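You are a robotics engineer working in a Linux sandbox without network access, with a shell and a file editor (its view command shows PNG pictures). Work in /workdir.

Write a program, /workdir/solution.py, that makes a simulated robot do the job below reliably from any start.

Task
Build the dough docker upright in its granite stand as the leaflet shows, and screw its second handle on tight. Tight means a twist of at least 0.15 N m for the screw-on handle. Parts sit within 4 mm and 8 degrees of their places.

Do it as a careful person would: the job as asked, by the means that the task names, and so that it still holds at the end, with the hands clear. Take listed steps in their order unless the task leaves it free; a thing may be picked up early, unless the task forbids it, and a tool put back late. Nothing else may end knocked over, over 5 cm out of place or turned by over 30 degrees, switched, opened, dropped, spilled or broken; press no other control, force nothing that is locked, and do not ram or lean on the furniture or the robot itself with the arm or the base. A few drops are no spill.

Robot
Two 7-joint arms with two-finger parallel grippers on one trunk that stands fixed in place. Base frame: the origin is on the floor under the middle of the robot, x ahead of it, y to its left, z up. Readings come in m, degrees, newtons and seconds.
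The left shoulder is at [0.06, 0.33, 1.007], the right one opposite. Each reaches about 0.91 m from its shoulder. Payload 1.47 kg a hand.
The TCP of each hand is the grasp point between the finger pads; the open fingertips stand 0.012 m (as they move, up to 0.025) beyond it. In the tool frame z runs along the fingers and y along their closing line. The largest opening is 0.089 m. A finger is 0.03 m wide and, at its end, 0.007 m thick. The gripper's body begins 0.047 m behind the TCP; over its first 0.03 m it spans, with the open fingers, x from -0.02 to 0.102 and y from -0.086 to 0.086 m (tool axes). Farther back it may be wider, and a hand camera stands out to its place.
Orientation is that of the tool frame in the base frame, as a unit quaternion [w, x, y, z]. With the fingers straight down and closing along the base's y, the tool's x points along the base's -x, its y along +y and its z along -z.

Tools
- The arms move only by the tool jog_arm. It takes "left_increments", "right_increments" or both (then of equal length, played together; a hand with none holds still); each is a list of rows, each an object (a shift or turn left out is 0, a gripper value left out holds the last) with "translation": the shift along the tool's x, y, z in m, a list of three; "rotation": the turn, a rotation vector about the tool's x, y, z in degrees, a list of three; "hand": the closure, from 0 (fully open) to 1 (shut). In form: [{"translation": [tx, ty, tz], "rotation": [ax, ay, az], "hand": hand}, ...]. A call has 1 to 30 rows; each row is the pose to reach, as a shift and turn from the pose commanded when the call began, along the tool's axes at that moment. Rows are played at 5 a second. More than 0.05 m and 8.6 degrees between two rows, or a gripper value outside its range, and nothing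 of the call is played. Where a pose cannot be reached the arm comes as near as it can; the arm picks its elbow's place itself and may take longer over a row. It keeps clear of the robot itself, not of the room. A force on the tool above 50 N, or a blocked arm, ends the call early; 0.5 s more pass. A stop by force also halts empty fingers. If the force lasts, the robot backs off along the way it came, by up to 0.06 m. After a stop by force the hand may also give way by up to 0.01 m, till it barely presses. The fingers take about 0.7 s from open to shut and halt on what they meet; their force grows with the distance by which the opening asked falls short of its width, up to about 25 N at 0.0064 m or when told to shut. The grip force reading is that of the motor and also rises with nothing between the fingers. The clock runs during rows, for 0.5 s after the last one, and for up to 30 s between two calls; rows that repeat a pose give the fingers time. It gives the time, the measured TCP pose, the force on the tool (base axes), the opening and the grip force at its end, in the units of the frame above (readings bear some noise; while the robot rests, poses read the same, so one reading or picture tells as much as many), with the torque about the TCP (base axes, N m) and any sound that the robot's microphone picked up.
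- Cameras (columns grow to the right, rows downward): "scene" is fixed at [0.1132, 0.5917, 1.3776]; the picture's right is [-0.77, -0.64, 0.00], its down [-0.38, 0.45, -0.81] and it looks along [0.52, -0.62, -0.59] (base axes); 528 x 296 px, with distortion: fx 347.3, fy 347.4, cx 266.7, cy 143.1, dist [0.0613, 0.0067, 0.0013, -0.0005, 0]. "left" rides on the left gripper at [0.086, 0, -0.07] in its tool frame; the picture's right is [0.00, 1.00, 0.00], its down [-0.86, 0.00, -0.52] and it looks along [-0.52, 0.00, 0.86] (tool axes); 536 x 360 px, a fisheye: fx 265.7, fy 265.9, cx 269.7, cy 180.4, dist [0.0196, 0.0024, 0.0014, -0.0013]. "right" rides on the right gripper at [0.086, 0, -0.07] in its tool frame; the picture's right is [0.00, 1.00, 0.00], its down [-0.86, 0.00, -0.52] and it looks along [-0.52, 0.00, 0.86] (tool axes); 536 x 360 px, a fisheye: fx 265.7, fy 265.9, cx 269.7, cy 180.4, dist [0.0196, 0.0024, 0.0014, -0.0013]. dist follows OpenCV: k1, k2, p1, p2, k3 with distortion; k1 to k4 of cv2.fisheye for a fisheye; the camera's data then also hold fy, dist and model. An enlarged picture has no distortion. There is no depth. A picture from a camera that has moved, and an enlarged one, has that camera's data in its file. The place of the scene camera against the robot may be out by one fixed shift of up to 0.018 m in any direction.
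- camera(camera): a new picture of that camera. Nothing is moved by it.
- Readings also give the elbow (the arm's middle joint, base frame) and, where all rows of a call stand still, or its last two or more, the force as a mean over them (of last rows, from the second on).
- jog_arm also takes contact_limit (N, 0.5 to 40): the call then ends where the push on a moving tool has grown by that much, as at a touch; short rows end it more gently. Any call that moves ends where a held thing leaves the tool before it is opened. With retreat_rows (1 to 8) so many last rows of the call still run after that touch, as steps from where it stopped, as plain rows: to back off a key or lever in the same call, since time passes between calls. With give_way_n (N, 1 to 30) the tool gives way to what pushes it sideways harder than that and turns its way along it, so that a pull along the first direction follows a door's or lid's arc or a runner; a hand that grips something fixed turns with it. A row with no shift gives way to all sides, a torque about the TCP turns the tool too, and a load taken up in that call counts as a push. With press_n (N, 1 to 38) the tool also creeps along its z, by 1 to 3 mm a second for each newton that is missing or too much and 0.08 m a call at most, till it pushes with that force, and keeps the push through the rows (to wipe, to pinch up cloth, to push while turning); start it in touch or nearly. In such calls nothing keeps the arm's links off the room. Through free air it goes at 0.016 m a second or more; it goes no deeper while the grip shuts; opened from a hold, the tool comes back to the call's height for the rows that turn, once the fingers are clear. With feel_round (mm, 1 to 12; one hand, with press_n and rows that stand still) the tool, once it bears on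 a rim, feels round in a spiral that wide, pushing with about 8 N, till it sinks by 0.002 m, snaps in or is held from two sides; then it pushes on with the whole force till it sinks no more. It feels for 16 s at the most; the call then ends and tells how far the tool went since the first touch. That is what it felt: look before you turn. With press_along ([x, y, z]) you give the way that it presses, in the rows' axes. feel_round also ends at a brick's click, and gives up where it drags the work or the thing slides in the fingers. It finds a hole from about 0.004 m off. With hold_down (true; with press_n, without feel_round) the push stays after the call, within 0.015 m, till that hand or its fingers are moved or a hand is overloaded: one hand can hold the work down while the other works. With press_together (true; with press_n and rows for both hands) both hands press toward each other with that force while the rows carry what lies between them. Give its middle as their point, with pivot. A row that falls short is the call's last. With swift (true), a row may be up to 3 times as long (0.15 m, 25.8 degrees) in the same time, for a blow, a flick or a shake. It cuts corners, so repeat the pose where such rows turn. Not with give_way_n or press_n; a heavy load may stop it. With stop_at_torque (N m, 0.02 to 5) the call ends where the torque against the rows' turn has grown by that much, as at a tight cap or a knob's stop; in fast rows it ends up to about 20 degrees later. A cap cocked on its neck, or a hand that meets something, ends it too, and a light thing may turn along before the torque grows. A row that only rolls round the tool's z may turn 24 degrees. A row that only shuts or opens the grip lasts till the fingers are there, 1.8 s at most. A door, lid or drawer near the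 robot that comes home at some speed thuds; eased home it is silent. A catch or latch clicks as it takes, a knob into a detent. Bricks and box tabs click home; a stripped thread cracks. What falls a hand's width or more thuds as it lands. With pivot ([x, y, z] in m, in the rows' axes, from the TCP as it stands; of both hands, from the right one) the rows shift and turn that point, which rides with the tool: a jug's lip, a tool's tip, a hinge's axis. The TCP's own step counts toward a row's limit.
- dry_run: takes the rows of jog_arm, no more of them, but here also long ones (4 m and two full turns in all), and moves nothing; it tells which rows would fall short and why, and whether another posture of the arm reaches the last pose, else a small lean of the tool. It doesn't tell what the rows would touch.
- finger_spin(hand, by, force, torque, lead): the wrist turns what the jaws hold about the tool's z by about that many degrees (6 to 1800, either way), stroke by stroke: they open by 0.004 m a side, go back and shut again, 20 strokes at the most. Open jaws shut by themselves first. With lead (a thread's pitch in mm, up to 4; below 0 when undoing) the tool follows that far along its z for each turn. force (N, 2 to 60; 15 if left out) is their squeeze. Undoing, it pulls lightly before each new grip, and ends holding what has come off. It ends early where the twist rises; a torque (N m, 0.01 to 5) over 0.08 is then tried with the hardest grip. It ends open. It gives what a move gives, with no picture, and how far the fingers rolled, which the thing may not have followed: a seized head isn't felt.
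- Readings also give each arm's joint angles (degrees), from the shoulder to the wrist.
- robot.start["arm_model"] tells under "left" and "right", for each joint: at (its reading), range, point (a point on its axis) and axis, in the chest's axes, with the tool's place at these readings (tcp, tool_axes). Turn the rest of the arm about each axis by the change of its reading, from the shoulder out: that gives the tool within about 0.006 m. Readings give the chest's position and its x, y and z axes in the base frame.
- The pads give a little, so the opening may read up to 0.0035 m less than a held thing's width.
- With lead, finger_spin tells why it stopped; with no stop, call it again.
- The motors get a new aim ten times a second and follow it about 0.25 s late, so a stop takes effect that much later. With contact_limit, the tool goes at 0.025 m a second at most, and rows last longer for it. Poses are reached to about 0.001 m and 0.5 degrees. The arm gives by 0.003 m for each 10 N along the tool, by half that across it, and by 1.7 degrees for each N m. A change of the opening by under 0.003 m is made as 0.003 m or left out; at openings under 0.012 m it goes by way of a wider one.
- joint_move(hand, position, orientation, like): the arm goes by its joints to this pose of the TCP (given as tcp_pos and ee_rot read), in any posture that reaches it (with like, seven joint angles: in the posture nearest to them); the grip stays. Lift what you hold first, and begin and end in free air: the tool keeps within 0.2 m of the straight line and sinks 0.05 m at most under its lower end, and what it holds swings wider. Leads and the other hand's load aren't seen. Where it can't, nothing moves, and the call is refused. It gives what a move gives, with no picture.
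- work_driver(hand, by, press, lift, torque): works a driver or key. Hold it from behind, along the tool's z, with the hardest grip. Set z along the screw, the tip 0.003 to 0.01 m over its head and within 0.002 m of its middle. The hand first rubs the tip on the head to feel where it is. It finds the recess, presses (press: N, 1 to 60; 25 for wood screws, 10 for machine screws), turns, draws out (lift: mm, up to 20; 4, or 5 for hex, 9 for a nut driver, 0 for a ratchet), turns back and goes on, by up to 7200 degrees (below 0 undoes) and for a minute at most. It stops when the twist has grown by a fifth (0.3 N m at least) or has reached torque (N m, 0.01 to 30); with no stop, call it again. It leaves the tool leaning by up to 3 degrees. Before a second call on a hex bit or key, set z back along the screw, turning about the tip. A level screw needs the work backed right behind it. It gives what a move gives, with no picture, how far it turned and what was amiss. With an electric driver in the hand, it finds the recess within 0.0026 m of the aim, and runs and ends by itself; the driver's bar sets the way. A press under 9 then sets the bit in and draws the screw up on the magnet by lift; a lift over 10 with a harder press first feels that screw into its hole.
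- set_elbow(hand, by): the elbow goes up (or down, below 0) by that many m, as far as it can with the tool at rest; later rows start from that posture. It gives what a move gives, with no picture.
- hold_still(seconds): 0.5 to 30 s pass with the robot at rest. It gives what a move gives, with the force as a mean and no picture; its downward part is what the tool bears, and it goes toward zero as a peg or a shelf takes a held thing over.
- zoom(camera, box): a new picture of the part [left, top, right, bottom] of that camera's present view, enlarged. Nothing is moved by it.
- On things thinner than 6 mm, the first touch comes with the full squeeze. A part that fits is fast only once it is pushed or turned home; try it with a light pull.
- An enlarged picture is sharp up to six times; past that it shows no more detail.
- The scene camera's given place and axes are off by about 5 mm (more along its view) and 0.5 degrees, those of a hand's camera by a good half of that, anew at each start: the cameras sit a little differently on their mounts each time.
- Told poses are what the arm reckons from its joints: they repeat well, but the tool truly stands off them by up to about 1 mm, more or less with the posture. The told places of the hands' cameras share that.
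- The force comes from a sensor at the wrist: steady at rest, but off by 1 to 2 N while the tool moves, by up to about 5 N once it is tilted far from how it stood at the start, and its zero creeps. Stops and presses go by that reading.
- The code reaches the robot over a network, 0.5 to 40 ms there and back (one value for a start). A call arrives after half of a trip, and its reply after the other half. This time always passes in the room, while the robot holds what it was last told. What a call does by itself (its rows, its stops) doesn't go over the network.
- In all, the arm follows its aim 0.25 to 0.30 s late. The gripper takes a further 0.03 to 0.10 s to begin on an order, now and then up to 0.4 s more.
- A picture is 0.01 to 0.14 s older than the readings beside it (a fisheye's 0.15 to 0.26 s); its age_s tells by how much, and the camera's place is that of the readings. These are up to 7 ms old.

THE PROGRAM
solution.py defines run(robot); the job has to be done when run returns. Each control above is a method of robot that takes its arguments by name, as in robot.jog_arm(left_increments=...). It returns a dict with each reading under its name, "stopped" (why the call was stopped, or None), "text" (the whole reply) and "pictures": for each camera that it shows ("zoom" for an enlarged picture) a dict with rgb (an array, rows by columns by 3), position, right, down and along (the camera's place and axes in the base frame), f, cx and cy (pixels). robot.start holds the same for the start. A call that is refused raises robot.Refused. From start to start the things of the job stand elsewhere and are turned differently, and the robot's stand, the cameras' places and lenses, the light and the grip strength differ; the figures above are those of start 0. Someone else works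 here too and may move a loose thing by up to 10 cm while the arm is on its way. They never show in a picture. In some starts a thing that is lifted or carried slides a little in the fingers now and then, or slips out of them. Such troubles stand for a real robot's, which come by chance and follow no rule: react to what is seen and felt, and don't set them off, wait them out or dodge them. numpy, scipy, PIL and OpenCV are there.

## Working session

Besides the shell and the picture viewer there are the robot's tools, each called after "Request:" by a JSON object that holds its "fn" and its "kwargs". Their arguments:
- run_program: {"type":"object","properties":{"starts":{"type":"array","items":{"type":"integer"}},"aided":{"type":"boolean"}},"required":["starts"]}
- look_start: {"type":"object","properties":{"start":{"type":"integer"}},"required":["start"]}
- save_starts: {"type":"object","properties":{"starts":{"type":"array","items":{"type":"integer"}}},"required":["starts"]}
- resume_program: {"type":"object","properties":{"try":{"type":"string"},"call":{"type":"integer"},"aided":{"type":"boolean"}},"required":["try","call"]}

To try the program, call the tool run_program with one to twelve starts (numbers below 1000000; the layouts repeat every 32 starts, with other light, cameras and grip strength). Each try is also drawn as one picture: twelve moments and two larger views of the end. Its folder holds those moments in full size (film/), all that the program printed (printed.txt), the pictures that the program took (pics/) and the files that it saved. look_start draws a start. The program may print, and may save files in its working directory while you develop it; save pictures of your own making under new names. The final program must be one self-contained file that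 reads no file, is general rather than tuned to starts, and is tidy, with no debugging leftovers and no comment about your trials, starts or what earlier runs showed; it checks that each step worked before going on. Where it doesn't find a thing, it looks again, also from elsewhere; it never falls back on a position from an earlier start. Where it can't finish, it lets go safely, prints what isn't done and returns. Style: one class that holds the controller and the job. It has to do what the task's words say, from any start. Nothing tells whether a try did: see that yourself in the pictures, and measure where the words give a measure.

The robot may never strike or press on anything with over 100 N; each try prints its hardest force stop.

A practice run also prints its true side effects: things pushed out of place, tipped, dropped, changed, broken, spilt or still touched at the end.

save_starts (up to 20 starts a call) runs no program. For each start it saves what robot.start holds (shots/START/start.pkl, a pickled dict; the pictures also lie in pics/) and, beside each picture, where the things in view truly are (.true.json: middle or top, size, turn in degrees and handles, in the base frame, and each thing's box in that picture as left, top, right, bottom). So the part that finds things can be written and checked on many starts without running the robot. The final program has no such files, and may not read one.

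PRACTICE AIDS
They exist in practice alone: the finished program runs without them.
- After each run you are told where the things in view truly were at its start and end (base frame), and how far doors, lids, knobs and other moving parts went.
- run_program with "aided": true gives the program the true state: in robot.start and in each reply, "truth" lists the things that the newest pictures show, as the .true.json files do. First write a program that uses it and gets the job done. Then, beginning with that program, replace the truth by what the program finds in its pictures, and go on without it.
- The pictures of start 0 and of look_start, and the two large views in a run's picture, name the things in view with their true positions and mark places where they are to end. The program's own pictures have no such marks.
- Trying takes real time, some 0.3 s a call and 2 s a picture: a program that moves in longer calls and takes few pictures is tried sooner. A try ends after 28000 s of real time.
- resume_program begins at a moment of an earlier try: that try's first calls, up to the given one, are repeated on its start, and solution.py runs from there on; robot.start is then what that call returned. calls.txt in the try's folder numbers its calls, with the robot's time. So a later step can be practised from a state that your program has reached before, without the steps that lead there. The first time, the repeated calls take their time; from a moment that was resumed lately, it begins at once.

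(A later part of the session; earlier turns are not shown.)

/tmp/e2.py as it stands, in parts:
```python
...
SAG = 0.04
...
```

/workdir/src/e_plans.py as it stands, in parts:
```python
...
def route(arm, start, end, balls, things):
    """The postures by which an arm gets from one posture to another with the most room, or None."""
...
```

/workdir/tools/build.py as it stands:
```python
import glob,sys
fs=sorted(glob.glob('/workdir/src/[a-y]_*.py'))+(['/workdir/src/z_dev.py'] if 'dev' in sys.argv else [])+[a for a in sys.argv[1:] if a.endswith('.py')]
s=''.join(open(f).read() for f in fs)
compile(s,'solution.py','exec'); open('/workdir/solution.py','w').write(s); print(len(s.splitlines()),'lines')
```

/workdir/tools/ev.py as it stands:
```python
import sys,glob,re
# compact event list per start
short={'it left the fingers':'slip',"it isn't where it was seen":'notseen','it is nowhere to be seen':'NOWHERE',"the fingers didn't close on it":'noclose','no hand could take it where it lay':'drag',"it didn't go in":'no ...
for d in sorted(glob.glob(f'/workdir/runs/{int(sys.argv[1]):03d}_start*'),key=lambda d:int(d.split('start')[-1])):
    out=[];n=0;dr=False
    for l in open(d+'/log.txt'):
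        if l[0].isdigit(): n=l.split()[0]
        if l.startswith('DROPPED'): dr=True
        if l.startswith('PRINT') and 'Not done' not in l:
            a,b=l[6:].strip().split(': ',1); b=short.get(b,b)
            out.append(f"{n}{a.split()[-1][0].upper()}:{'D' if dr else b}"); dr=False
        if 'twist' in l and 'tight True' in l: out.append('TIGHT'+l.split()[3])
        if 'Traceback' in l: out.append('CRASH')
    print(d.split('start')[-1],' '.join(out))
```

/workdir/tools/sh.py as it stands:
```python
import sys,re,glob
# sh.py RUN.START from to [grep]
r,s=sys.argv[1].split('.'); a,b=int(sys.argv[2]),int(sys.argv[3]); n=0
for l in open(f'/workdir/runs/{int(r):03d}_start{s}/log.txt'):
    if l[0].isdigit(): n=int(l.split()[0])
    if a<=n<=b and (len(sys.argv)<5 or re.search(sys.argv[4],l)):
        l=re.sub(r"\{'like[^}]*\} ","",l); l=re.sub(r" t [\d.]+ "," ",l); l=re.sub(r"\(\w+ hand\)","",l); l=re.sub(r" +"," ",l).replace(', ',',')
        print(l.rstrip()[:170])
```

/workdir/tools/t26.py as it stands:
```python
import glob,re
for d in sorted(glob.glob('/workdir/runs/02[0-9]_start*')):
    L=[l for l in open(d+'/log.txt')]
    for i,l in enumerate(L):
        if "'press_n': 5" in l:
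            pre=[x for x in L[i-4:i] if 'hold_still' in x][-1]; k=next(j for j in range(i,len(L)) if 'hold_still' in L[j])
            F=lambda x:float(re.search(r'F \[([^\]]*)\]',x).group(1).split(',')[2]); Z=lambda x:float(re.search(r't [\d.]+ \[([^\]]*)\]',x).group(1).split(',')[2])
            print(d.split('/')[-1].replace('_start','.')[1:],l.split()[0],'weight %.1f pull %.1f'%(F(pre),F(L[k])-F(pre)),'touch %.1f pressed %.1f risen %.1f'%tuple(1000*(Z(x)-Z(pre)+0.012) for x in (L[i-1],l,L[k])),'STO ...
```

```bash
cd /workdir && python tools/build.py dev && cp -r src old/src_ctx8b
```

```text
1577 lines
```

Request:
{"fn": "run_program", "kwargs": {"starts": [43,47,78,68,69,70,71,72,75,76,79,99], "aided": true}}

```text
start 43: the program ran to its end; ended at 1080 s after 567 calls; force stops 0; side effects: none; picture: runs/023_start43/film.png
truly, at the start (base frame, m): granite stand middle [0.725, 0.032, 0.761], turned 93.0 degrees; docker axle middle [0.751, -0.313, 0.853], turned 77.0 degrees; spiked wheel middle [0.493, 0.242, 0.752], turned 89.0 degrees; red spacer middle [0.487, -0.447, 0.752], turned 48.0 degrees; spiked wheel middle [0.527, 0.331, 0.752], turned -90.0 degrees; red spacer middle [0.65, -0.239, 0.752], turned -108.0 degrees; spiked wheel middle [0.552, 0.417, 0.752], turned 57.0 degrees; red spacer middle [0.486, -0.217, 0.752], turned 80.0 degrees; spiked wheel middle [0.651, 0.193, 0.75], turned 153.0 degrees; red spacer middle [0.686, -0.18, 0.751], turned 5.0 degrees; spiked wheel middle [0.682, 0.329, 0.752], turned -91.0 degrees; red spacer middle [0.516, -0.361, 0.752], turned 111.0 degrees; spiked wheel middle [0.639, 0.444, 0.752], turned 93.0 degrees; red spacer middle [0.595, -0.233, 0.752], turned -169.0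 degrees; spiked wheel middle [0.766, 0.389, 0.752], turned -24.0 degrees; steel collar middle [0.678, -0.303, 0.752], turned -17.0 degrees
truly, at the end (base frame, m): granite stand middle [0.725, 0.032, 0.761], turned 93.0 degrees; docker axle middle [0.725, 0.032, 0.853], turned 90.0 degrees; spiked wheel middle [0.726, 0.031, 0.845], turned -4.0 degrees; red spacer middle [0.726, 0.032, 0.925], turned -175.0 degrees; spiked wheel middle [0.725, 0.032, 0.881], turned 180.0 degrees; red spacer middle [0.726, 0.031, 0.872], turned -156.0 degrees; spiked wheel middle [0.725, 0.032, 0.899], turned 120.0 degrees; spiked wheel middle [0.726, 0.032, 0.934], turned -150.0 degrees; red spacer middle [0.726, 0.032, 0.854], turned -25.0 degrees; spiked wheel middle [0.725, 0.032, 0.827], turned -178.0 degrees; red spacer middle [0.725, 0.031, 0.907], turned -147.0 degrees; spiked wheel middle [0.726, 0.032, 0.863], turned 2.0 degrees; red spacer middle [0.725, 0.032, 0.89], turned 138.0 degrees; spiked wheel middle [0.725, 0.032, 0.916], turned -31.0 degrees; steel collar middle [0.726, 0.031, 0.943], turned -59.0 degrees; screw-on handle middle [0.725, 0.032, 0.985], turned 15.0 degrees

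start 47: the program ran to its end; ended at 1255 s after 829 calls; force stops 0; side effects: none; picture: runs/023_start47/film.png
truly, at the start (base frame, m): granite stand middle [0.729, 0.024, 0.761], turned -1.0 degrees; docker axle middle [0.82, -0.31, 0.845], turned -102.0 degrees; spiked wheel middle [0.527, 0.203, 0.752], turned 90.0 degrees; red spacer middle [0.582, -0.326, 0.752], turned -76.0 degrees; spiked wheel middle [0.49, 0.309, 0.752], turned -14.0 degrees; red spacer middle [0.473, -0.255, 0.75], turned -107.0 degrees; spiked wheel middle [0.567, 0.397, 0.752], turned -86.0 degrees; red spacer middle [0.529, -0.428, 0.752], turned -73.0 degrees; spiked wheel middle [0.644, 0.177, 0.75], turned -119.0 degrees; red spacer middle [0.486, -0.202, 0.752], turned -1.0 degrees; spiked wheel middle [0.703, 0.309, 0.752], turned -5.0 degrees; red spacer middle [0.694, -0.264, 0.752], turned 151.0 degrees; spiked wheel middle [0.688, 0.42, 0.752], turned -21.0 degrees; red spacer middle [0.691, -0.349, 0.752], turned 119.0 degrees; spiked wheel middle [0.727, 0.197, 0.752], turned 9.0 degrees; steel collar middle [0.627, -0.394, 0.752], turned -120.0 degrees
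truly, at the end (base frame, m): granite stand middle [0.729, 0.025, 0.761], turned -1.0 degrees; docker axle middle [0.729, 0.025, 0.853], turned -94.0 degrees; spiked wheel middle [0.729, 0.024, 0.827], turned -9.0 degrees; red spacer middle [0.729, 0.025, 0.925], turned -121.0 degrees; spiked wheel middle [0.73, 0.025, 0.881], turned 57.0 degrees; red spacer middle [0.729, 0.025, 0.854], turned -2.0 degrees; spiked wheel middle [0.729, 0.025, 0.916], turned -32.0 degrees; red spacer middle [0.729, 0.024, 0.907], turned -102.0 degrees; spiked wheel middle [0.73, 0.025, 0.934], turned -63.0 degrees; red spacer middle [0.73, 0.025, 0.836], turned -9.0 degrees; spiked wheel middle [0.73, 0.025, 0.845], turned -100.0 degrees; red spacer middle [0.729, 0.025, 0.872], turned -100.0 degrees; spiked wheel middle [0.729, 0.024, 0.863], turned -95.0 degrees; red spacer middle [0.729, 0.025, 0.89], turned -163.0 degrees; spiked wheel middle [0.729, 0.025, 0.899], turned -39.0 degrees; steel collar middle [0.729, 0.025, 0.943], turned -158.0 degrees

start 78: the program ran to its end; ended at 1091 s after 587 calls; force stops 0; side effects: none; picture: runs/023_start78/film.png
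truly, at the start (base frame, m): granite stand middle [0.644, -0.179, 0.761], turned -125.0 degrees; docker axle middle [0.793, -0.575, 0.853], turned 81.0 degrees; spiked wheel middle [0.53, 0.057, 0.752], turned -88.0 degrees; red spacer middle [0.545, -0.325, 0.749], turned 40.0 degrees; spiked wheel middle [0.544, 0.146, 0.752], turned -142.0 degrees; red spacer middle [0.539, -0.403, 0.752], turned -154.0 degrees; spiked wheel middle [0.48, 0.249, 0.752], turned 68.0 degrees; red spacer middle [0.643, -0.452, 0.752], turned -128.0 degrees; spiked wheel middle [0.631, 0.043, 0.752], turned -31.0 degrees; red spacer middle [0.478, -0.543, 0.752], turned -25.0 degrees; spiked wheel middle [0.681, 0.139, 0.752], turned 137.0 degrees; red spacer middle [0.68, -0.598, 0.751], turned -7.0 degrees; spiked wheel middle [0.65, 0.236, 0.752], turned -154.0 degrees; red spacer middle [0.574, -0.475, 0.752], turned -66.0 degrees; spiked wheel middle [0.781, 0.17, 0.752], turned 142.0 degrees; steel collar middle [0.562, -0.593, 0.752], turned 137.0 degrees
truly, at the end (base frame, m): granite stand middle [0.644, -0.179, 0.761], turned -125.0 degrees; docker axle middle [0.644, -0.179, 0.853], turned 141.0 degrees; spiked wheel middle [0.644, -0.179, 0.899], turned 170.0 degrees; red spacer middle [0.644, -0.179, 0.872], turned -70.0 degrees; spiked wheel middle [0.644, -0.179, 0.881], turned 146.0 degrees; red spacer middle [0.644, -0.179, 0.89], turned 156.0 degrees; spiked wheel middle [0.644, -0.179, 0.934], turned 21.0 degrees; spiked wheel middle [0.644, -0.179, 0.863], turned -95.0 degrees; spiked wheel middle [0.644, -0.179, 0.827], turned 78.0 degrees; red spacer middle [0.644, -0.179, 0.925], turned 78.0 degrees; spiked wheel middle [0.644, -0.179, 0.845], turned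 110.0 degrees; red spacer middle [0.645, -0.179, 0.907], turned 27.0 degrees; spiked wheel middle [0.644, -0.179, 0.916], turned 172.0 degrees; steel collar middle [0.644, -0.179, 0.943], turned -121.0 degrees; screw-on handle middle [0.644, -0.179, 0.985], turned -174.0 degrees; parts board middle [0.64, -0.465, 0.759], turned -90.0 degrees

start 68: the program ran to its end; ended at 1001 s after 547 calls; force stops 0; side effects: none; picture: runs/023_start68/film.png
truly, at the start (base frame, m): granite stand middle [0.562, 0.048, 0.761], turned 54.0 degrees; docker axle middle [0.771, -0.251, 0.845], turned -42.0 degrees; spiked wheel middle [0.557, 0.397, 0.752], turned -4.0 degrees; red spacer middle [0.453, -0.178, 0.752], turned -11.0 degrees; spiked wheel middle [0.477, 0.353, 0.752], turned -2.0 degrees; red spacer middle [0.437, -0.265, 0.752], turned 135.0 degrees; spiked wheel middle [0.452, 0.489, 0.752], turned 87.0 degrees; red spacer middle [0.614, -0.394, 0.752], turned 174.0 degrees; spiked wheel middle [0.565, 0.272, 0.752], turned -5.0 degrees; red spacer middle [0.492, -0.401, 0.75], turned 82.0 degrees; spiked wheel middle [0.64, 0.361, 0.752], turned 117.0 degrees; red spacer middle [0.637, -0.23, 0.752], turned 3.0 degrees; spiked wheel middle [0.527, 0.47, 0.752], turned -173.0 degrees; red spacer middle [0.488, -0.295, 0.752], turned 82.0 degrees; spiked wheel middle [0.697, 0.227, 0.75], turned 45.0 degrees; steel collar middle [0.599, -0.345, 0.752], turned 10.0 degrees
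truly, at the end (base frame, m): granite stand middle [0.562, 0.048, 0.761], turned 54.0 degrees; docker axle middle [0.562, 0.048, 0.853], turned -39.0 degrees; spiked wheel middle [0.561, 0.048, 0.916], turned 49.0 degrees; red spacer middle [0.562, 0.048, 0.925], turned -84.0 degrees; spiked wheel middle [0.561, 0.048, 0.899], turned 49.0 degrees; red spacer middle [0.562, 0.048, 0.907], turned 156.0 degrees; spiked wheel middle [0.562, 0.048, 0.881], turned -46.0 degrees; red spacer middle [0.562, 0.048, 0.836], turned 173.0 degrees; spiked wheel middle [0.562, 0.048, 0.845], turned -95.0 degrees; red spacer middle [0.562, 0.047, 0.872], turned -122.0 degrees; spiked wheel middle [0.562, 0.048, 0.827], turned 167.0 degrees; red spacer middle [0.562, 0.048, 0.89], turned -34.0 degrees; spiked wheel middle [0.562, 0.048, 0.934], turned -131.0 degrees; red spacer middle [0.562, 0.048, 0.854], turned -167.0 degrees; spiked wheel middle [0.563, 0.048, 0.863], turned 48.0 degrees; steel collar middle [0.562, 0.048, 0.943], turned 114.0 degrees

start 69: the program ran to its end; ended at 954 s after 537 calls; force stops 0; side effects: none; picture: runs/023_start69/film.png
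truly, at the start (base frame, m): granite stand middle [0.628, 0.057, 0.761], turned -56.0 degrees; docker axle middle [0.71, -0.196, 0.853], turned 98.0 degrees; spiked wheel middle [0.513, 0.236, 0.751], turned 92.0 degrees; red spacer middle [0.497, -0.344, 0.752], turned -93.0 degrees; spiked wheel middle [0.495, 0.362, 0.752], turned -112.0 degrees; red spacer middle [0.601, -0.208, 0.752], turned -28.0 degrees; spiked wheel middle [0.572, 0.483, 0.752], turned -26.0 degrees; red spacer middle [0.502, -0.389, 0.752], turned 93.0 degrees; spiked wheel middle [0.631, 0.255, 0.752], turned -110.0 degrees; red spacer middle [0.638, -0.399, 0.752], turned -54.0 degrees; spiked wheel middle [0.608, 0.392, 0.752], turned 63.0 degrees; red spacer middle [0.52, -0.134, 0.75], turned 125.0 degrees; spiked wheel middle [0.692, 0.479, 0.752], turned 142.0 degrees; red spacer middle [0.676, -0.297, 0.752], turned -72.0 degrees; spiked wheel middle [0.733, 0.342, 0.752], turned -144.0 degrees; steel collar middle [0.655, -0.226, 0.752], turned 78.0 degrees
truly, at the end (base frame, m): granite stand middle [0.628, 0.057, 0.761], turned -56.0 degrees; docker axle middle [0.628, 0.057, 0.853], turned 121.0 degrees; spiked wheel middle [0.628, 0.058, 0.916], turned -179.0 degrees; red spacer middle [0.628, 0.058, 0.907], turned 30.0 degrees; spiked wheel middle [0.628, 0.058, 0.881], turned 158.0 degrees; red spacer middle [0.628, 0.058, 0.89], turned 66.0 degrees; spiked wheel middle [0.628, 0.058, 0.934], turned 32.0 degrees; red spacer middle [0.628, 0.058, 0.925], turned -143.0 degrees; spiked wheel middle [0.627, 0.057, 0.827], turned 174.0 degrees; red spacer middle [0.628, 0.058, 0.836], turned 50.0 degrees; spiked wheel middle [0.628, 0.058, 0.845], turned -25.0 degrees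; red spacer middle [0.628, 0.058, 0.854], turned 84.0 degrees; spiked wheel middle [0.628, 0.058, 0.899], turned 60.0 degrees; red spacer middle [0.628, 0.058, 0.872], turned 11.0 degrees; spiked wheel middle [0.628, 0.057, 0.863], turned -122.0 degrees; steel collar middle [0.628, 0.058, 0.943], turned 165.0 degrees

start 70: the program ran to its end; ended at 408 s after 193 calls; force stops 0; side effects: none; picture: runs/023_start70/film.png
truly, at the start (base frame, m): granite stand middle [0.587, 0.05, 0.761], turned 127.0 degrees; docker axle middle [0.656, -0.522, 0.821], turned -85.0 degrees; spiked wheel middle [0.387, 0.189, 0.752], turned 176.0 degrees; red spacer middle [0.476, -0.243, 0.752], turned 4.0 degrees; spiked wheel middle [0.423, 0.276, 0.752], turned 31.0 degrees; red spacer middle [0.55, -0.291, 0.752], turned -137.0 degrees; spiked wheel middle [0.418, 0.433, 0.752], turned -58.0 degrees; red spacer middle [0.523, -0.182, 0.75], turned 58.0 degrees; spiked wheel middle [0.527, 0.21, 0.752], turned -137.0 degrees; red spacer middle [0.573, -0.438, 0.752], turned -36.0 degrees; spiked wheel middle [0.54, 0.315, 0.752], turned -90.0 degrees; red spacer middle [0.601, -0.297, 0.752], turned 173.0 degrees; spiked wheel middle [0.561, 0.385, 0.752], turned 2.0 degrees; red spacer middle [0.508, -0.355, 0.752], turned -50.0 degrees; spiked wheel middle [0.656, 0.325, 0.752], turned 180.0 degrees; steel collar middle [0.371, -0.319, 0.75], turned -141.0 degrees
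truly, at the end (base frame, m): granite stand middle [0.587, 0.05, 0.761], turned 127.0 degrees; docker axle middle [0.504, -0.121, 0.758], turned -155.0 degrees; spiked wheel middle [0.387, 0.189, 0.752], turned 176.0 degrees; red spacer middle [0.476, -0.243, 0.752], turned 4.0 degrees; spiked wheel middle [0.423, 0.276, 0.752], turned 31.0 degrees; red spacer middle [0.55, -0.291, 0.752], turned -137.0 degrees; spiked wheel middle [0.418, 0.433, 0.752], turned -58.0 degrees; red spacer middle [0.523, -0.182, 0.75], turned 58.0 degrees; spiked wheel middle [0.527, 0.21, 0.752], turned -137.0 degrees; red spacer middle [0.573, -0.438, 0.752], turned -36.0 degrees; spiked wheel middle [0.54, 0.315, 0.752], turned -90.0 degrees; red spacer middle [0.601, -0.297, 0.752], turned 173.0 degrees; spiked wheel middle [0.561, 0.385, 0.752], turned 2.0 degrees; red spacer middle [0.508, -0.355, 0.752], turned -50.0 degrees; spiked wheel middle [0.656, 0.325, 0.752], turned 180.0 degrees; steel collar middle [0.371, -0.319, 0.75], turned -141.0 degrees
181 Not done (gave up on the axle). Still to go on: axle, spiked wheel, red spacer, spiked wheel, red spacer, spiked wheel, red spacer, spiked wheel, red spacer, spiked wheel, red spacer, spiked wheel, red spacer, spiked wheel, steel collar, screw-on handle.
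181 Not done: the screw-on handle isn't screwed down tight.

start 71: the program ran to its end; ended at 1106 s after 598 calls; force stops 0; side effects: none; picture: runs/023_start71/film.png
truly, at the start (base frame, m): granite stand middle [0.532, 0.076, 0.761], turned 90.0 degrees; docker axle middle [0.644, -0.143, 0.853], turned -45.0 degrees; spiked wheel middle [0.386, 0.246, 0.752], turned -177.0 degrees; red spacer middle [0.382, -0.271, 0.752], turned 143.0 degrees; spiked wheel middle [0.403, 0.356, 0.752], turned -122.0 degrees; red spacer middle [0.518, -0.186, 0.752], turned -16.0 degrees; spiked wheel middle [0.376, 0.478, 0.751], turned 104.0 degrees; red spacer middle [0.584, -0.163, 0.752], turned -34.0 degrees; spiked wheel middle [0.521, 0.23, 0.751], turned -44.0 degrees; red spacer middle [0.577, -0.251, 0.752], turned -4.0 degrees; spiked wheel middle [0.544, 0.332, 0.752], turned -134.0 degrees; red spacer middle [0.438, -0.341, 0.752], turned -180.0 degrees; spiked wheel middle [0.523, 0.481, 0.752], turned 4.0 degrees; red spacer middle [0.376, -0.189, 0.752], turned 87.0 degrees; spiked wheel middle [0.641, 0.318, 0.752], turned 151.0 degrees; steel collar middle [0.494, -0.402, 0.744], turned 151.0 degrees
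truly, at the end (base frame, m): granite stand middle [0.532, 0.076, 0.761], turned 90.0 degrees; docker axle middle [0.532, 0.076, 0.853], turned -93.0 degrees; spiked wheel middle [0.532, 0.075, 0.899], turned -153.0 degrees; red spacer middle [0.532, 0.075, 0.925], turned -158.0 degrees; spiked wheel middle [0.533, 0.075, 0.863], turned -154.0 degrees; spiked wheel middle [0.532, 0.075, 0.934], turned -93.0 degrees; red spacer middle [0.533, 0.075, 0.872], turned -82.0 degrees; spiked wheel middle [0.533, 0.075, 0.881], turned 63.0 degrees; red spacer middle [0.533, 0.076, 0.89], turned 113.0 degrees; spiked wheel middle [0.533, 0.075, 0.845], turned -62.0 degrees; red spacer middle [0.532, 0.076, 0.907], turned 133.0 degrees; spiked wheel middle [0.533, 0.075, 0.916], turned 58.0 degrees; spiked wheel middle [0.532, 0.076, 0.827], turned 178.0 degrees; steel collar middle [0.532, 0.075, 0.943], turned -82.0 degrees; screw-on handle middle [0.532, 0.076, 0.985], turned 42.0 degrees; parts board middle [0.54, 0.365, 0.744], turned -90.0 degrees

start 72: the program ran to its end; ended at 923 s after 518 calls; force stops 0; side effects: none; picture: runs/023_start72/film.png
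truly, at the start (base frame, m): granite stand middle [0.644, 0.013, 0.761], turned 106.0 degrees; docker axle middle [0.776, -0.213, 0.853], turned 67.0 degrees; spiked wheel middle [0.471, 0.21, 0.75], turned -67.0 degrees; red spacer middle [0.595, -0.412, 0.752], turned 144.0 degrees; spiked wheel middle [0.508, 0.33, 0.752], turned -4.0 degrees; red spacer middle [0.618, -0.312, 0.752], turned 67.0 degrees; spiked wheel middle [0.604, 0.411, 0.752], turned -120.0 degrees; red spacer middle [0.505, -0.437, 0.752], turned 163.0 degrees; spiked wheel middle [0.617, 0.229, 0.752], turned -168.0 degrees; red spacer middle [0.695, -0.406, 0.752], turned 74.0 degrees; spiked wheel middle [0.64, 0.315, 0.752], turned -90.0 degrees; red spacer middle [0.528, -0.37, 0.752], turned -140.0 degrees; spiked wheel middle [0.702, 0.417, 0.752], turned 11.0 degrees; red spacer middle [0.472, -0.255, 0.75], turned -146.0 degrees; spiked wheel middle [0.742, 0.316, 0.752], turned 81.0 degrees; steel collar middle [0.559, -0.266, 0.752], turned -99.0 degrees
truly, at the end (base frame, m): granite stand middle [0.644, 0.013, 0.761], turned 106.0 degrees; docker axle middle [0.644, 0.013, 0.853], turned 103.0 degrees; spiked wheel middle [0.644, 0.014, 0.934], turned -165.0 degrees; red spacer middle [0.644, 0.014, 0.854], turned 108.0 degrees; spiked wheel middle [0.644, 0.014, 0.881], turned 47.0 degrees; red spacer middle [0.644, 0.014, 0.925], turned 19.0 degrees; spiked wheel middle [0.644, 0.013, 0.845], turned 138.0 degrees; red spacer middle [0.644, 0.013, 0.89], turned -74.0 degrees; spiked wheel middle [0.644, 0.014, 0.827], turned 106.0 degrees; red spacer middle [0.644, 0.014, 0.907], turned 96.0 degrees; spiked wheel middle [0.644, 0.013, 0.863], turned -42.0 degrees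; red spacer middle [0.644, 0.013, 0.872], turned 174.0 degrees; spiked wheel middle [0.644, 0.014, 0.899], turned -75.0 degrees; red spacer middle [0.644, 0.014, 0.836], turned -38.0 degrees; spiked wheel middle [0.644, 0.014, 0.916], turned 15.0 degrees; steel collar middle [0.644, 0.014, 0.943], turned 3.0 degrees

start 75: the program ran to its end; ended at 991 s after 536 calls; force stops 0; side effects: none; picture: runs/023_start75/film.png
truly, at the start (base frame, m): granite stand middle [0.725, 0.032, 0.761], turned 93.0 degrees; docker axle middle [0.751, -0.313, 0.853], turned 77.0 degrees; spiked wheel middle [0.493, 0.242, 0.752], turned 89.0 degrees; red spacer middle [0.487, -0.447, 0.752], turned 48.0 degrees; spiked wheel middle [0.527, 0.331, 0.752], turned -90.0 degrees; red spacer middle [0.65, -0.239, 0.752], turned -108.0 degrees; spiked wheel middle [0.552, 0.417, 0.752], turned 57.0 degrees; red spacer middle [0.486, -0.217, 0.752], turned 80.0 degrees; spiked wheel middle [0.651, 0.193, 0.75], turned 153.0 degrees; red spacer middle [0.686, -0.18, 0.751], turned 5.0 degrees; spiked wheel middle [0.682, 0.329, 0.752], turned -91.0 degrees; red spacer middle [0.516, -0.361, 0.752], turned 111.0 degrees; spiked wheel middle [0.639, 0.444, 0.752], turned 93.0 degrees; red spacer middle [0.595, -0.233, 0.752], turned -169.0 degrees; spiked wheel middle [0.766, 0.389, 0.752], turned -24.0 degrees; steel collar middle [0.678, -0.303, 0.752], turned -17.0 degrees
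truly, at the end (base frame, m): granite stand middle [0.725, 0.032, 0.761], turned 93.0 degrees; docker axle middle [0.725, 0.032, 0.853], turned 90.0 degrees; spiked wheel middle [0.726, 0.031, 0.845], turned 5.0 degrees; red spacer middle [0.725, 0.032, 0.925], turned -174.0 degrees; spiked wheel middle [0.726, 0.032, 0.916], turned 179.0 degrees; red spacer middle [0.726, 0.031, 0.89], turned -147.0 degrees; spiked wheel middle [0.726, 0.032, 0.934], turned 119.0 degrees; red spacer middle [0.726, 0.031, 0.836], turned 121.0 degrees; spiked wheel middle [0.725, 0.032, 0.899], turned -152.0 degrees; red spacer middle [0.726, 0.032, 0.854], turned -25.0 degrees; spiked wheel middle [0.725, 0.031, 0.827], turned 177.0 degrees; red spacer middle [0.725, 0.031, 0.907], turned 68.0 degrees; spiked wheel middle [0.725, 0.032, 0.863], turned -4.0 degrees; red spacer middle [0.726, 0.032, 0.872], turned 132.0 degrees; spiked wheel middle [0.725, 0.031, 0.881], turned -33.0 degrees; steel collar middle [0.726, 0.032, 0.943], turned -59.0 degrees

start 76: the program ran to its end; ended at 961 s after 528 calls; force stops 0; side effects: none; picture: runs/023_start76/film.png
truly, at the start (base frame, m): granite stand middle [0.552, -0.065, 0.761], turned 167.0 degrees; docker axle middle [0.797, -0.358, 0.845], turned -112.0 degrees; spiked wheel middle [0.5, 0.14, 0.752], turned -104.0 degrees; red spacer middle [0.501, -0.477, 0.752], turned -169.0 degrees; spiked wheel middle [0.428, 0.279, 0.752], turned 7.0 degrees; red spacer middle [0.482, -0.332, 0.752], turned 9.0 degrees; spiked wheel middle [0.445, 0.366, 0.752], turned -99.0 degrees; red spacer middle [0.552, -0.467, 0.752], turned 101.0 degrees; spiked wheel middle [0.59, 0.153, 0.752], turned -142.0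 degrees; red spacer middle [0.571, -0.303, 0.752], turned 159.0 degrees; spiked wheel middle [0.59, 0.265, 0.752], turned -90.0 degrees; red spacer middle [0.543, -0.229, 0.75], turned -112.0 degrees; spiked wheel middle [0.59, 0.353, 0.752], turned -90.0 degrees; red spacer middle [0.428, -0.249, 0.752], turned -101.0 degrees; spiked wheel middle [0.702, 0.364, 0.752], turned 156.0 degrees; steel collar middle [0.598, -0.41, 0.752], turned -55.0 degrees
truly, at the end (base frame, m): granite stand middle [0.552, -0.065, 0.761], turned 167.0 degrees; docker axle middle [0.552, -0.065, 0.853], turned -106.0 degrees; spiked wheel middle [0.551, -0.065, 0.916], turned 164.0 degrees; red spacer middle [0.551, -0.065, 0.925], turned 155.0 degrees; spiked wheel middle [0.551, -0.066, 0.934], turned 16.0 degrees; red spacer middle [0.551, -0.065, 0.854], turned 131.0 degrees; spiked wheel middle [0.551, -0.066, 0.863], turned -46.0 degrees; red spacer middle [0.552, -0.065, 0.907], turned 67.0 degrees; spiked wheel middle [0.551, -0.065, 0.899], turned 133.0 degrees; red spacer middle [0.552, -0.066, 0.89], turned -94.0 degrees; spiked wheel middle [0.551, -0.065, 0.827], turned 166.0 degrees; red spacer middle [0.552, -0.066, 0.836], turned 168.0 degrees; spiked wheel middle [0.552, -0.066, 0.881], turned -46.0 degrees; red spacer middle [0.551, -0.065, 0.872], turned 5.0 degrees; spiked wheel middle [0.551, -0.065, 0.845], turned 72.0 degrees; steel collar middle [0.552, -0.066, 0.943], turned -84.0 degrees

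start 79: the program ran to its end; ended at 982 s after 536 calls; force stops 0; side effects: none; picture: runs/023_start79/film.png
truly, at the start (base frame, m): granite stand middle [0.729, 0.024, 0.761], turned -1.0 degrees; docker axle middle [0.82, -0.31, 0.845], turned -102.0 degrees; spiked wheel middle [0.527, 0.203, 0.752], turned 90.0 degrees; red spacer middle [0.582, -0.326, 0.752], turned -76.0 degrees; spiked wheel middle [0.49, 0.309, 0.752], turned -14.0 degrees; red spacer middle [0.473, -0.255, 0.75], turned -107.0 degrees; spiked wheel middle [0.567, 0.397, 0.752], turned -86.0 degrees; red spacer middle [0.529, -0.428, 0.752], turned -73.0 degrees; spiked wheel middle [0.644, 0.177, 0.75], turned -119.0 degrees; red spacer middle [0.486, -0.202, 0.752], turned -1.0 degrees; spiked wheel middle [0.703, 0.309, 0.752], turned -5.0 degrees; red spacer middle [0.694, -0.264, 0.752], turned 151.0 degrees; spiked wheel middle [0.688, 0.42, 0.752], turned -21.0 degrees; red spacer middle [0.691, -0.349, 0.752], turned 119.0 degrees; spiked wheel middle [0.727, 0.197, 0.752], turned 9.0 degrees; steel collar middle [0.627, -0.394, 0.752], turned -120.0 degrees
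truly, at the end (base frame, m): granite stand middle [0.729, 0.024, 0.761], turned -1.0 degrees; docker axle middle [0.729, 0.024, 0.853], turned -94.0 degrees; spiked wheel middle [0.729, 0.025, 0.881], turned -5.0 degrees; red spacer middle [0.729, 0.024, 0.907], turned -119.0 degrees; spiked wheel middle [0.729, 0.024, 0.916], turned 57.0 degrees; red spacer middle [0.729, 0.024, 0.836], turned -122.0 degrees; spiked wheel middle [0.729, 0.025, 0.863], turned -28.0 degrees; red spacer middle [0.729, 0.024, 0.925], turned -112.0 degrees; spiked wheel middle [0.729, 0.024, 0.934], turned -64.0 degrees; red spacer middle [0.729, 0.024, 0.854], turned -14.0 degrees; spiked wheel middle [0.729, 0.024, 0.845], turned 26.0 degrees; red spacer middle [0.729, 0.024, 0.89], turned -113.0 degrees; spiked wheel middle [0.729, 0.024, 0.899], turned -92.0 degrees; red spacer middle [0.729, 0.024, 0.872], turned -169.0 degrees; spiked wheel middle [0.729, 0.024, 0.827], turned -34.0 degrees; steel collar middle [0.729, 0.024, 0.943], turned -158.0 degrees

start 99: the program ran to its end; ended at 1604 s after 822 calls; force stops 0; side effects: none; picture: runs/023_start99/film.png
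truly, at the start (base frame, m): granite stand middle [0.705, -0.113, 0.761], turned -120.0 degrees; docker axle middle [0.893, -0.352, 0.845], turned 176.0 degrees; spiked wheel middle [0.525, 0.153, 0.751], turned -76.0 degrees; red spacer middle [0.552, -0.465, 0.752], turned 117.0 degrees; spiked wheel middle [0.621, 0.307, 0.752], turned -131.0 degrees; red spacer middle [0.538, -0.403, 0.752], turned 33.0 degrees; spiked wheel middle [0.525, 0.333, 0.751], turned -50.0 degrees; red spacer middle [0.678, -0.541, 0.752], turned -117.0 degrees; spiked wheel middle [0.702, 0.097, 0.752], turned -79.0 degrees; red spacer middle [0.689, -0.279, 0.75], turned -70.0 degrees; spiked wheel middle [0.733, 0.198, 0.752], turned 13.0 degrees; red spacer middle [0.641, -0.371, 0.752], turned 83.0 degrees; spiked wheel middle [0.747, 0.312, 0.752], turned 3.0 degrees; red spacer middle [0.634, -0.468, 0.752], turned -169.0 degrees; spiked wheel middle [0.828, 0.17, 0.752], turned -165.0 degrees; steel collar middle [0.545, -0.55, 0.751], turned -173.0 degrees
truly, at the end (base frame, m): granite stand middle [0.705, -0.113, 0.761], turned -120.0 degrees; docker axle middle [0.705, -0.113, 0.853], turned -123.0 degrees; spiked wheel middle [0.704, -0.113, 0.934], turned -92.0 degrees; spiked wheel middle [0.705, -0.113, 0.827], turned -91.0 degrees; spiked wheel middle [0.704, -0.113, 0.916], turned -62.0 degrees; red spacer middle [0.704, -0.113, 0.925], turned -134.0 degrees; spiked wheel middle [0.705, -0.113, 0.863], turned -91.0 degrees; spiked wheel middle [0.705, -0.112, 0.845], turned -65.0 degrees; spiked wheel middle [0.705, -0.113, 0.881], turned 27.0 degrees; red spacer middle [0.704, -0.113, 0.907], turned 162.0 degrees; spiked wheel middle [0.705, -0.113, 0.899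], turned 148.0 degrees; steel collar middle [0.704, -0.113, 0.943], turned -120.0 degrees; screw-on handle middle [0.705, -0.113, 0.985], turned -136.0 degrees; parts board middle [0.69, -0.415, 0.759], turned -90.0 degrees
```

```bash
cd /workdir && python tools/ev.py 23 && python tools/t26.py | grep "^23"
```

```text
43 346C:gone TIGHT0.79
47 65W:noclose TIGHT0.59
68 64W:met TIGHT0.54
69 TIGHT0.71
70 45A:joint_move was refused: it found no way there; nothing moved 47A:joint_move was refused: it found no way there; nothing moved 49A:joint_move was refused: it found no way there; nothing moved 51A:joint_move was refused: it found no way there; nothing moved 53A:joint_move was refused: it found no way there; nothing moved 55A:joint_move was refused: it found no way there; nothing moved 57A:joint_move was refused: it found no way there; nothing moved 59A:slip 95A:noline 99A:noline 102A:joint_move was refused: it found no way there; nothing moved 104A:joint_move was refused: it found no way there; nothing moved 106A:joint_move was refused: it found no way there; nothing moved 108A:joint_move was refused: it found no way there; nothing moved 148A:joint_move was refused: it found no way there; nothing moved 155A:noin 162A:noin 165A:joint_move was refused: it found no way there; nothing moved 167A:joint_move was refused: it found no way there; nothing moved 169A:joint_move was refused: it found no way there; nothing moved 171A:joint_move was refused: it found no way there; nothing moved 173A:joint_move was refused: it found no way there; nothing moved 175A:joint_move was refused: it found no way there; nothing moved 177A:joint_move was refused: it found no way there; nothing moved 179A:joint_move was refused: it found no way there; nothing moved 181A:joint_move was refused: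 it found no way there; nothing moved 182W:joint_move was refused: it found no way there; nothing moved 184W:joint_move was refused: it found no way there; nothing moved 186W:joint_move was refused: it found no way there; nothing moved
71 65W:noclose 413H:slip 449H:joint_move was refused: it found no way there; nothing moved 451H:joint_move was refused: it found no way there; nothing moved TIGHT0.87
72 TIGHT0.69
75 TIGHT0.65
76 50A:noin TIGHT0.56
78 82S:gone 205S:slip TIGHT0.62
79 TIGHT0.71
99 66W:slip 275W:the arm was held up 359W:slip 372W:NOTPLACED 404W:noclose 437W:noclose 469W:noclose 502W:noclose 536W:noclose TIGHT0.78
23.43 452 weight -1.6 pull -3.7 touch -1.1 pressed -1.7 risen 1.1 STOP 
23.47 458 weight -1.4 pull -3.1 touch 2.6 pressed 1.8 risen 5.2 STOP 
23.68 437 weight -1.4 pull -3.1 touch -3.5 pressed -3.7 risen 0.4 STOP 
23.69 425 weight -1.4 pull -3.6 touch 3.5 pressed 3.2 risen 5.9 STOP 
23.71 483 weight 0.1 pull -3.3 touch -1.7 pressed -2.3 risen 3.2 STOP 
23.72 405 weight -0.5 pull -3.5 touch 0.6 pressed 0.1 risen 3.8 STOP 
23.75 424 weight -0.0 pull -3.5 touch -0.9 pressed -1.0 risen 3.9 STOP 
23.76 414 weight -0.6 pull -3.2 touch -1.1 pressed -1.5 risen 3.9 STOP 
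23.78 472 weight -0.8 pull -3.1 touch 1.6 pressed 1.3 risen 5.2 STOP 
23.79 425 weight -1.6 pull -3.3 touch -1.2 pressed -1.5 risen 2.4 STOP 
23.99 710 weight -1.0 pull -3.3 touch 0.6 pressed -0.0 risen 4.0 STOP 
```

```bash
cd /workdir && python tools/sh.py 23.70 32 62 | grep -v "hold_still\|scene_in\|camera\|PRINT.*refused" | cut -c1-175; echo ....; python tools/sh.py 23.70 80 112 | grep -v "hold_still\|scene_in\|camera\|PRINT.*refused" | cut -c1-175
```

```text
32 joint_move l [0.4608,0.3695,1.1202] q [-5,-26,-1,122,1,70,-6] w 0.0888 F [-0.9,0.0,0.3] Tz 0.0
33 joint_move r [0.6823,-0.4643,1.0119] q [-13,36,2,60,-1,85,-72] w 0.0888 F [-0.2,0.1,0.0] Tz -0.02
35 zoom right {'box': [166,69,388,292]}
 best_fit axle [ 0.6551 -0.524 0.821 ] sup 0.69 tilt 46.4 hd -86.7 ERR [-0.9 -2. -0. ] T46 Y-85.0
 settled axle [ 0.6553 -0.5238 0.8216] sup 0.68 tilt 46.6 hd -87.7 ERR [-0.7 -1.8 0.6] T46 Y-85.0
 > plan_pick None cpu 0.1
 > plan_pick axle w 0.01 right cost 1.76 tilt 75 at [-0.0143 0. 0.1088] cpu 3.6
36 joint_move r [0.6579,-0.2776,1.0671] q [6,12,-1,90,0,63,0] w 0.0888 F [0.2,-0.1,0.1] Tz -0.01
37 joint_move r [0.6528,-0.4883,0.8869] q [-7,29,0,95,-34,56,102] w 0.0888 F [-0.1,0.0,0.3] Tz 0.0
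39 zoom right {'box': [124,0,422,297]}
 best_fit axle [ 0.6558 -0.5242 0.8209] sup 0.60 tilt 46.1 hd -86.1 ERR [-0.2 -2.2 -0.1] T46 Y-85.0
 settled axle [ 0.6558 -0.5241 0.8225] sup 0.57 tilt 45.7 hd -88.6 ERR [-0.2 -2.1 1.5] T46 Y-85.0
40 jog_arm r {'n': 1,'hand': 0.59} [0.6528,-0.4881,0.8872] q [-7,29,0,95,-34,56,102] w 0.0356 F [0.0,0.0,0.3] Tz -0.02
41 jog_arm r {'n': 1} [0.6543,-0.5025,0.8612] q [-7,32,-1,95,-36,53,104] w 0.0356 F [0.1,-0.5,0.1] Tz -0.02
42 jog_arm r {'contact_limit': 5,'n': 8} [0.6553,-0.5168,0.835] q [-8,35,-2,95,-37,50,104] w 0.0356 F [-0.3,-0.1,0.2] Tz 0.01
43 jog_arm r {'n': 1,'hand': 1.0} [0.6554,-0.5167,0.8352] q [-8,35,-2,95,-37,50,104] w 0.01 F [-0.1,-0.4,0.4] Tz 0.03
44 jog_arm r {'n': 2} [0.6543,-0.5068,0.8941] q [-7,29,-1,94,-35,56,101] w 0.01 F [-0.2,-0.6,-1.3] Tz -0.01
 > plan_delivery final True cost 0.29 place [0.5867 0.0488 0.748 ] q [ 34. 28. -0. 159. -2. -82. -0.] cpu 0.1
45 joint_move REFUSED joint_move was refused: it found no way there; nothing moved
46 jog_arm r {'n': 3} [0.6547,-0.5065,0.954] q [-6,26,-1,90,-32,63,96] w 0.01 F [-0.3,-0.1,-1.5] Tz -0.01
 > plan_delivery final True cost 0.29 place [0.5867 0.0488 0.748 ] q [ 34. 28. -0. 159. -2. -82. -0.] cpu 0.1
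47 joint_move REFUSED joint_move was refused: it found no way there; nothing moved
48 jog_arm r {'n': 2} [0.6548,-0.5069,1.014] q [-6,24,-1,83,-30,71,92] w 0.01 F [-0.1,0.1,-1.8] Tz -0.01
 > plan_delivery final True cost 0.29 place [0.5867 0.0488 0.748 ] q [ 34. 28. -0. 159. -2. -82. -0.] cpu 0.2
49 joint_move REFUSED joint_move was refused: it found no way there; nothing moved
50 jog_arm r {'n': 3} [0.6547,-0.5068,1.0735] q [-5,24,-1,74,-29,79,88] w 0.01 F [0.1,-0.7,-1.4] Tz -0.02
 > plan_delivery final True cost 0.29 place [0.5867 0.0488 0.748 ] q [ 34. 28. -0. 159. -2. -82. -0.] cpu 0.2
51 joint_move REFUSED joint_move was refused: it found no way there; nothing moved
52 jog_arm r {'n': 2} [0.6547,-0.5069,1.1196] q [-5,26,-2,64,-28,86,84] w 0.01 F [0.1,0.0,-1.6] Tz -0.02
 > plan_delivery final True cost 0.29 place [0.5867 0.0488 0.748 ] q [ 34. 28. -0. 159. -2. -82. -0.] cpu 0.1
53 joint_move REFUSED joint_move was refused: it found no way there; nothing moved
54 jog_arm r {'n': 1} [0.6546,-0.5069,1.1196] q [-5,26,-2,64,-28,86,84] w 0.01 F [0.2,-0.3,-1.3] Tz -0.03
 > plan_delivery final True cost 0.29 place [0.5867 0.0488 0.748 ] q [ 34. 28. -0. 159. -2. -82. -0.] cpu 0.2
55 joint_move REFUSED joint_move was refused: it found no way there; nothing moved
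56 jog_arm r {'n': 1} [0.6546,-0.5069,1.1196] q [-5,26,-2,64,-28,86,84] w 0.01 F [0.3,-0.5,-1.4] Tz -0.05
 > plan_delivery final True cost 0.29 place [0.5867 0.0488 0.748 ] q [ 34. 28. -0. 159. -2. -82. -0.] cpu 0.1
57 joint_move REFUSED joint_move was refused: it found no way there; nothing moved
58 jog_arm r {'n': 1} [0.6546,-0.5069,1.1196] q [-5,26,-2,64,-28,86,84] w 0.01 F [0.3,-0.4,-1.3] Tz -0.04
 > plan_delivery final False cost 1.11 place [0.4187 0.084 0.74 ] q [ 38. 30. -0. 147. -22. -72. 1.] cpu 0.5
59 joint_move r [0.4137,0.0712,0.9866] q [36,12,1,150,-25,-59,7] w 0.0 F [0.1,0.3,0.3] Tz -0.03 STOP stopped : the held thing left the tool; the commanded pose is now the
PRINT axle: it left the fingers
60 jog_arm r {'n': 3} [0.3842,0.0214,1.0028] q [33,2,-1,161,-31,-60,9] w 0.0 F [0.3,0.2,0.3] Tz 0.01
61 jog_arm r {'n': 1,'hand': 0.0} [0.3837,0.0219,1.0026] q [33,2,-1,161,-31,-60,9] w 0.0888 F [-0.1,0.2,0.5] Tz -0.06
62 joint_move r [0.5072,-0.3433,1.0499] q [-2,-18,0,126,0,57,-2] w 0.0888 F [0.1,-0.2,-0.1] Tz 0.01
....
81 joint_move l [0.4484,0.1891,0.9591] q [24,-16,2,138,-15,50,64] w 0.0888 F [-0.2,-0.2,0.1] Tz 0.0
83 zoom left {'box': [157,49,356,248]}
 best_fit axle [0.4556 0.2055 0.7582] sup 0.66 tilt 87.9 hd 105.8 ERR [ 0.6 -0.5 0.2] T87 Y77.0
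 settled axle [0.4555 0.2054 0.7576] sup 0.65 tilt 87.6 hd 93.0 ERR [ 0.5 -0.6 -0.4] T87 Y77.0
 > plan_pick None cpu 0.1
 > plan_pick axle w 0.01 left cost 2.98 tilt 65 at [-0.0216 0. 0.1151] cpu 1.0
84 joint_move l [0.4641,0.2357,0.835] q [4,6,0,135,30,48,58] w 0.0888 F [-0.7,0.3,-0.4] Tz 0.05
86 zoom left {'box': [132,0,401,269]}
 best_fit axle [0.456 0.2047 0.7568] sup 0.64 tilt 88.3 hd 86.0 ERR [ 1. -1.3 -1.2] T87 Y77.0
 settled axle [0.456 0.2047 0.7569] sup 0.65 tilt 88.3 hd 84.6 ERR [ 1. -1.3 -1.1] T87 Y77.0
87 jog_arm l {'n': 1,'hand': 0.59} [0.4643,0.2357,0.8351] q [4,6,0,135,30,49,58] w 0.036 F [-0.3,-0.2,0.1] Tz 0.03
88 jog_arm l {'n': 2} [0.4617,0.2249,0.8065] q [4,10,1,136,34,44,56] w 0.036 F [-0.9,0.1,0.4] Tz 0.07
89 jog_arm l {'contact_limit': 5,'n': 8} [0.4585,0.2136,0.7788] q [5,13,2,136,37,40,54] w 0.036 F [-0.5,0.1,0.2] Tz 0.05
90 jog_arm l {'n': 1,'hand': 1.0} [0.4585,0.2136,0.7788] q [5,13,3,136,37,40,54] w 0.01 F [-0.6,0.1,0.4] Tz 0.05
91 jog_arm l {'n': 2} [0.4598,0.2215,0.8381] q [5,5,1,135,31,49,59] w 0.01 F [-0.6,-0.2,-1.1] Tz 0.05
 > plan_delivery final True cost 0.97 place [0.5866 0.0494 0.748 ] q [ 65. 29. -0. 103. -64. 81. 133.] cpu 0.2
92 joint_move l [0.4126,-0.0429,1.0693] q [70,14,2,100,-60,95,120] w 0.01 F [-0.9,0.4,-1.5] Tz -0.11
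93 joint_move l [0.4625,-0.0421,0.9092] q [65,30,0,103,-64,81,133] w 0.01 F [-0.7,0.6,-1.6] Tz -0.1
95 zoom left {'box': [109,0,430,320]}
 in_fingers axle [ 0.4802 -0.03 0.8994] sup 0.10 tilt 0.2 hd 36.5 ERR [ 1.2 -1. 0.4] T19 Y30.0
 level_fit granite stand [0.5864 0.0481 0.761 ] sup 0.46 tilt 0.0 hd 36.4 ERR [-0.6 -1.9 0. ] T0 Y127.0
PRINT axle: it can't be lined up with its place
96 jog_arm l {'n': 2} [0.4627,-0.0426,0.9693] q [65,24,0,102,-63,84,127] w 0.01 F [-0.3,0.5,-2.1] Tz -0.08
 > plan_delivery final True cost 0.97 place [0.5866 0.0494 0.748 ] q [ 65. 29. -0. 104. -64. 81. 133.] cpu 0.1
97 joint_move l [0.4624,-0.0428,0.9087] q [65,29,0,103,-64,81,133] w 0.01 F [-0.4,0.0,-1.6] Tz -0.02
99 zoom left {'box': [108,0,430,321]}
 in_fingers axle [ 0.4801 -0.0298 0.8993] sup 0.10 tilt 0.2 hd 36.3 ERR [ 1.1 -0.8 0.3] T18 Y30.0
 level_fit granite stand [0.5868 0.0479 0.761 ] sup 0.45 tilt 0.0 hd 36.4 ERR [-0.2 -2.1 0. ] T0 Y127.0
PRINT axle: it can't be lined up with its place
100 jog_arm l {'n': 2} [0.4625,-0.0418,0.9692] q [65,24,0,102,-63,84,127] w 0.01 F [-0.5,0.6,-0.8] Tz -0.11
 > plan_delivery final False cost 1.07 place [ 0.4185 -0.1166 0.74 ] q [ 42. 20. 0. 147. -21. -52. 5.] cpu 0.5
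101 joint_move l [0.3852,0.0048,0.907] q [46,-6,-1,140,0,32,0] w 0.01 F [-0.4,0.0,-1.5] Tz 0.02
102 joint_move REFUSED joint_move was refused: it found no way there; nothing moved
103 jog_arm l {'n': 2} [0.3848,0.0049,0.9664] q [46,-12,0,134,0,42,0] w 0.01 F [-0.8,-0.6,-1.7] Tz 0.05
 > plan_delivery final False cost 1.07 place [ 0.4185 -0.1166 0.74 ] q [ 42. 20. 0. 147. -21. -52. 5.] cpu 0.5
104 joint_move REFUSED joint_move was refused: it found no way there; nothing moved
105 jog_arm l {'n': 2} [0.3853,0.0047,1.0265] q [45,-15,0,127,0,53,0] w 0.01 F [0.1,-0.1,-1.7] Tz 0.02
 > plan_delivery final False cost 1.07 place [ 0.4185 -0.1166 0.74 ] q [ 42. 20. 0. 147. -21. -52. 5.] cpu 0.6
106 joint_move REFUSED joint_move was refused: it found no way there; nothing moved
107 jog_arm l {'n': 2} [0.3853,0.005,1.0868] q [45,-16,0,118,0,63,0] w 0.01 F [-0.4,0.1,-1.6] Tz 0.03
 > plan_delivery final False cost 1.07 place [ 0.4185 -0.1166 0.74 ] q [ 42. 20. 0. 147. -21. -52. 5.] cpu 0.7
108 joint_move REFUSED joint_move was refused: it found no way there; nothing moved
109 jog_arm l {'n': 2} [0.3852,0.0049,1.1209] q [44,-15,0,112,0,68,0] w 0.01 F [-0.1,-0.2,-1.5] Tz 0.01
 > plan_delivery final False cost 1.07 place [ 0.4185 -0.1166 0.74 ] q [ 42. 20. 0. 147. -21. -52. 5.] cpu 0.6
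110 joint_move l [0.4084,-0.098,0.9127] q [39,20,3,147,-20,-52,4] w 0.01 F [-0.3,0.1,-1.7] Tz 0.05
112 zoom left {'box': [107,0,429,322]}
 in_fingers axle [ 0.4185 -0.1172 0.9032] sup 0.09 tilt 0.2 hd -60.1 ERR [-0.5 -2.2 1.2] T18 Y-67.0
```

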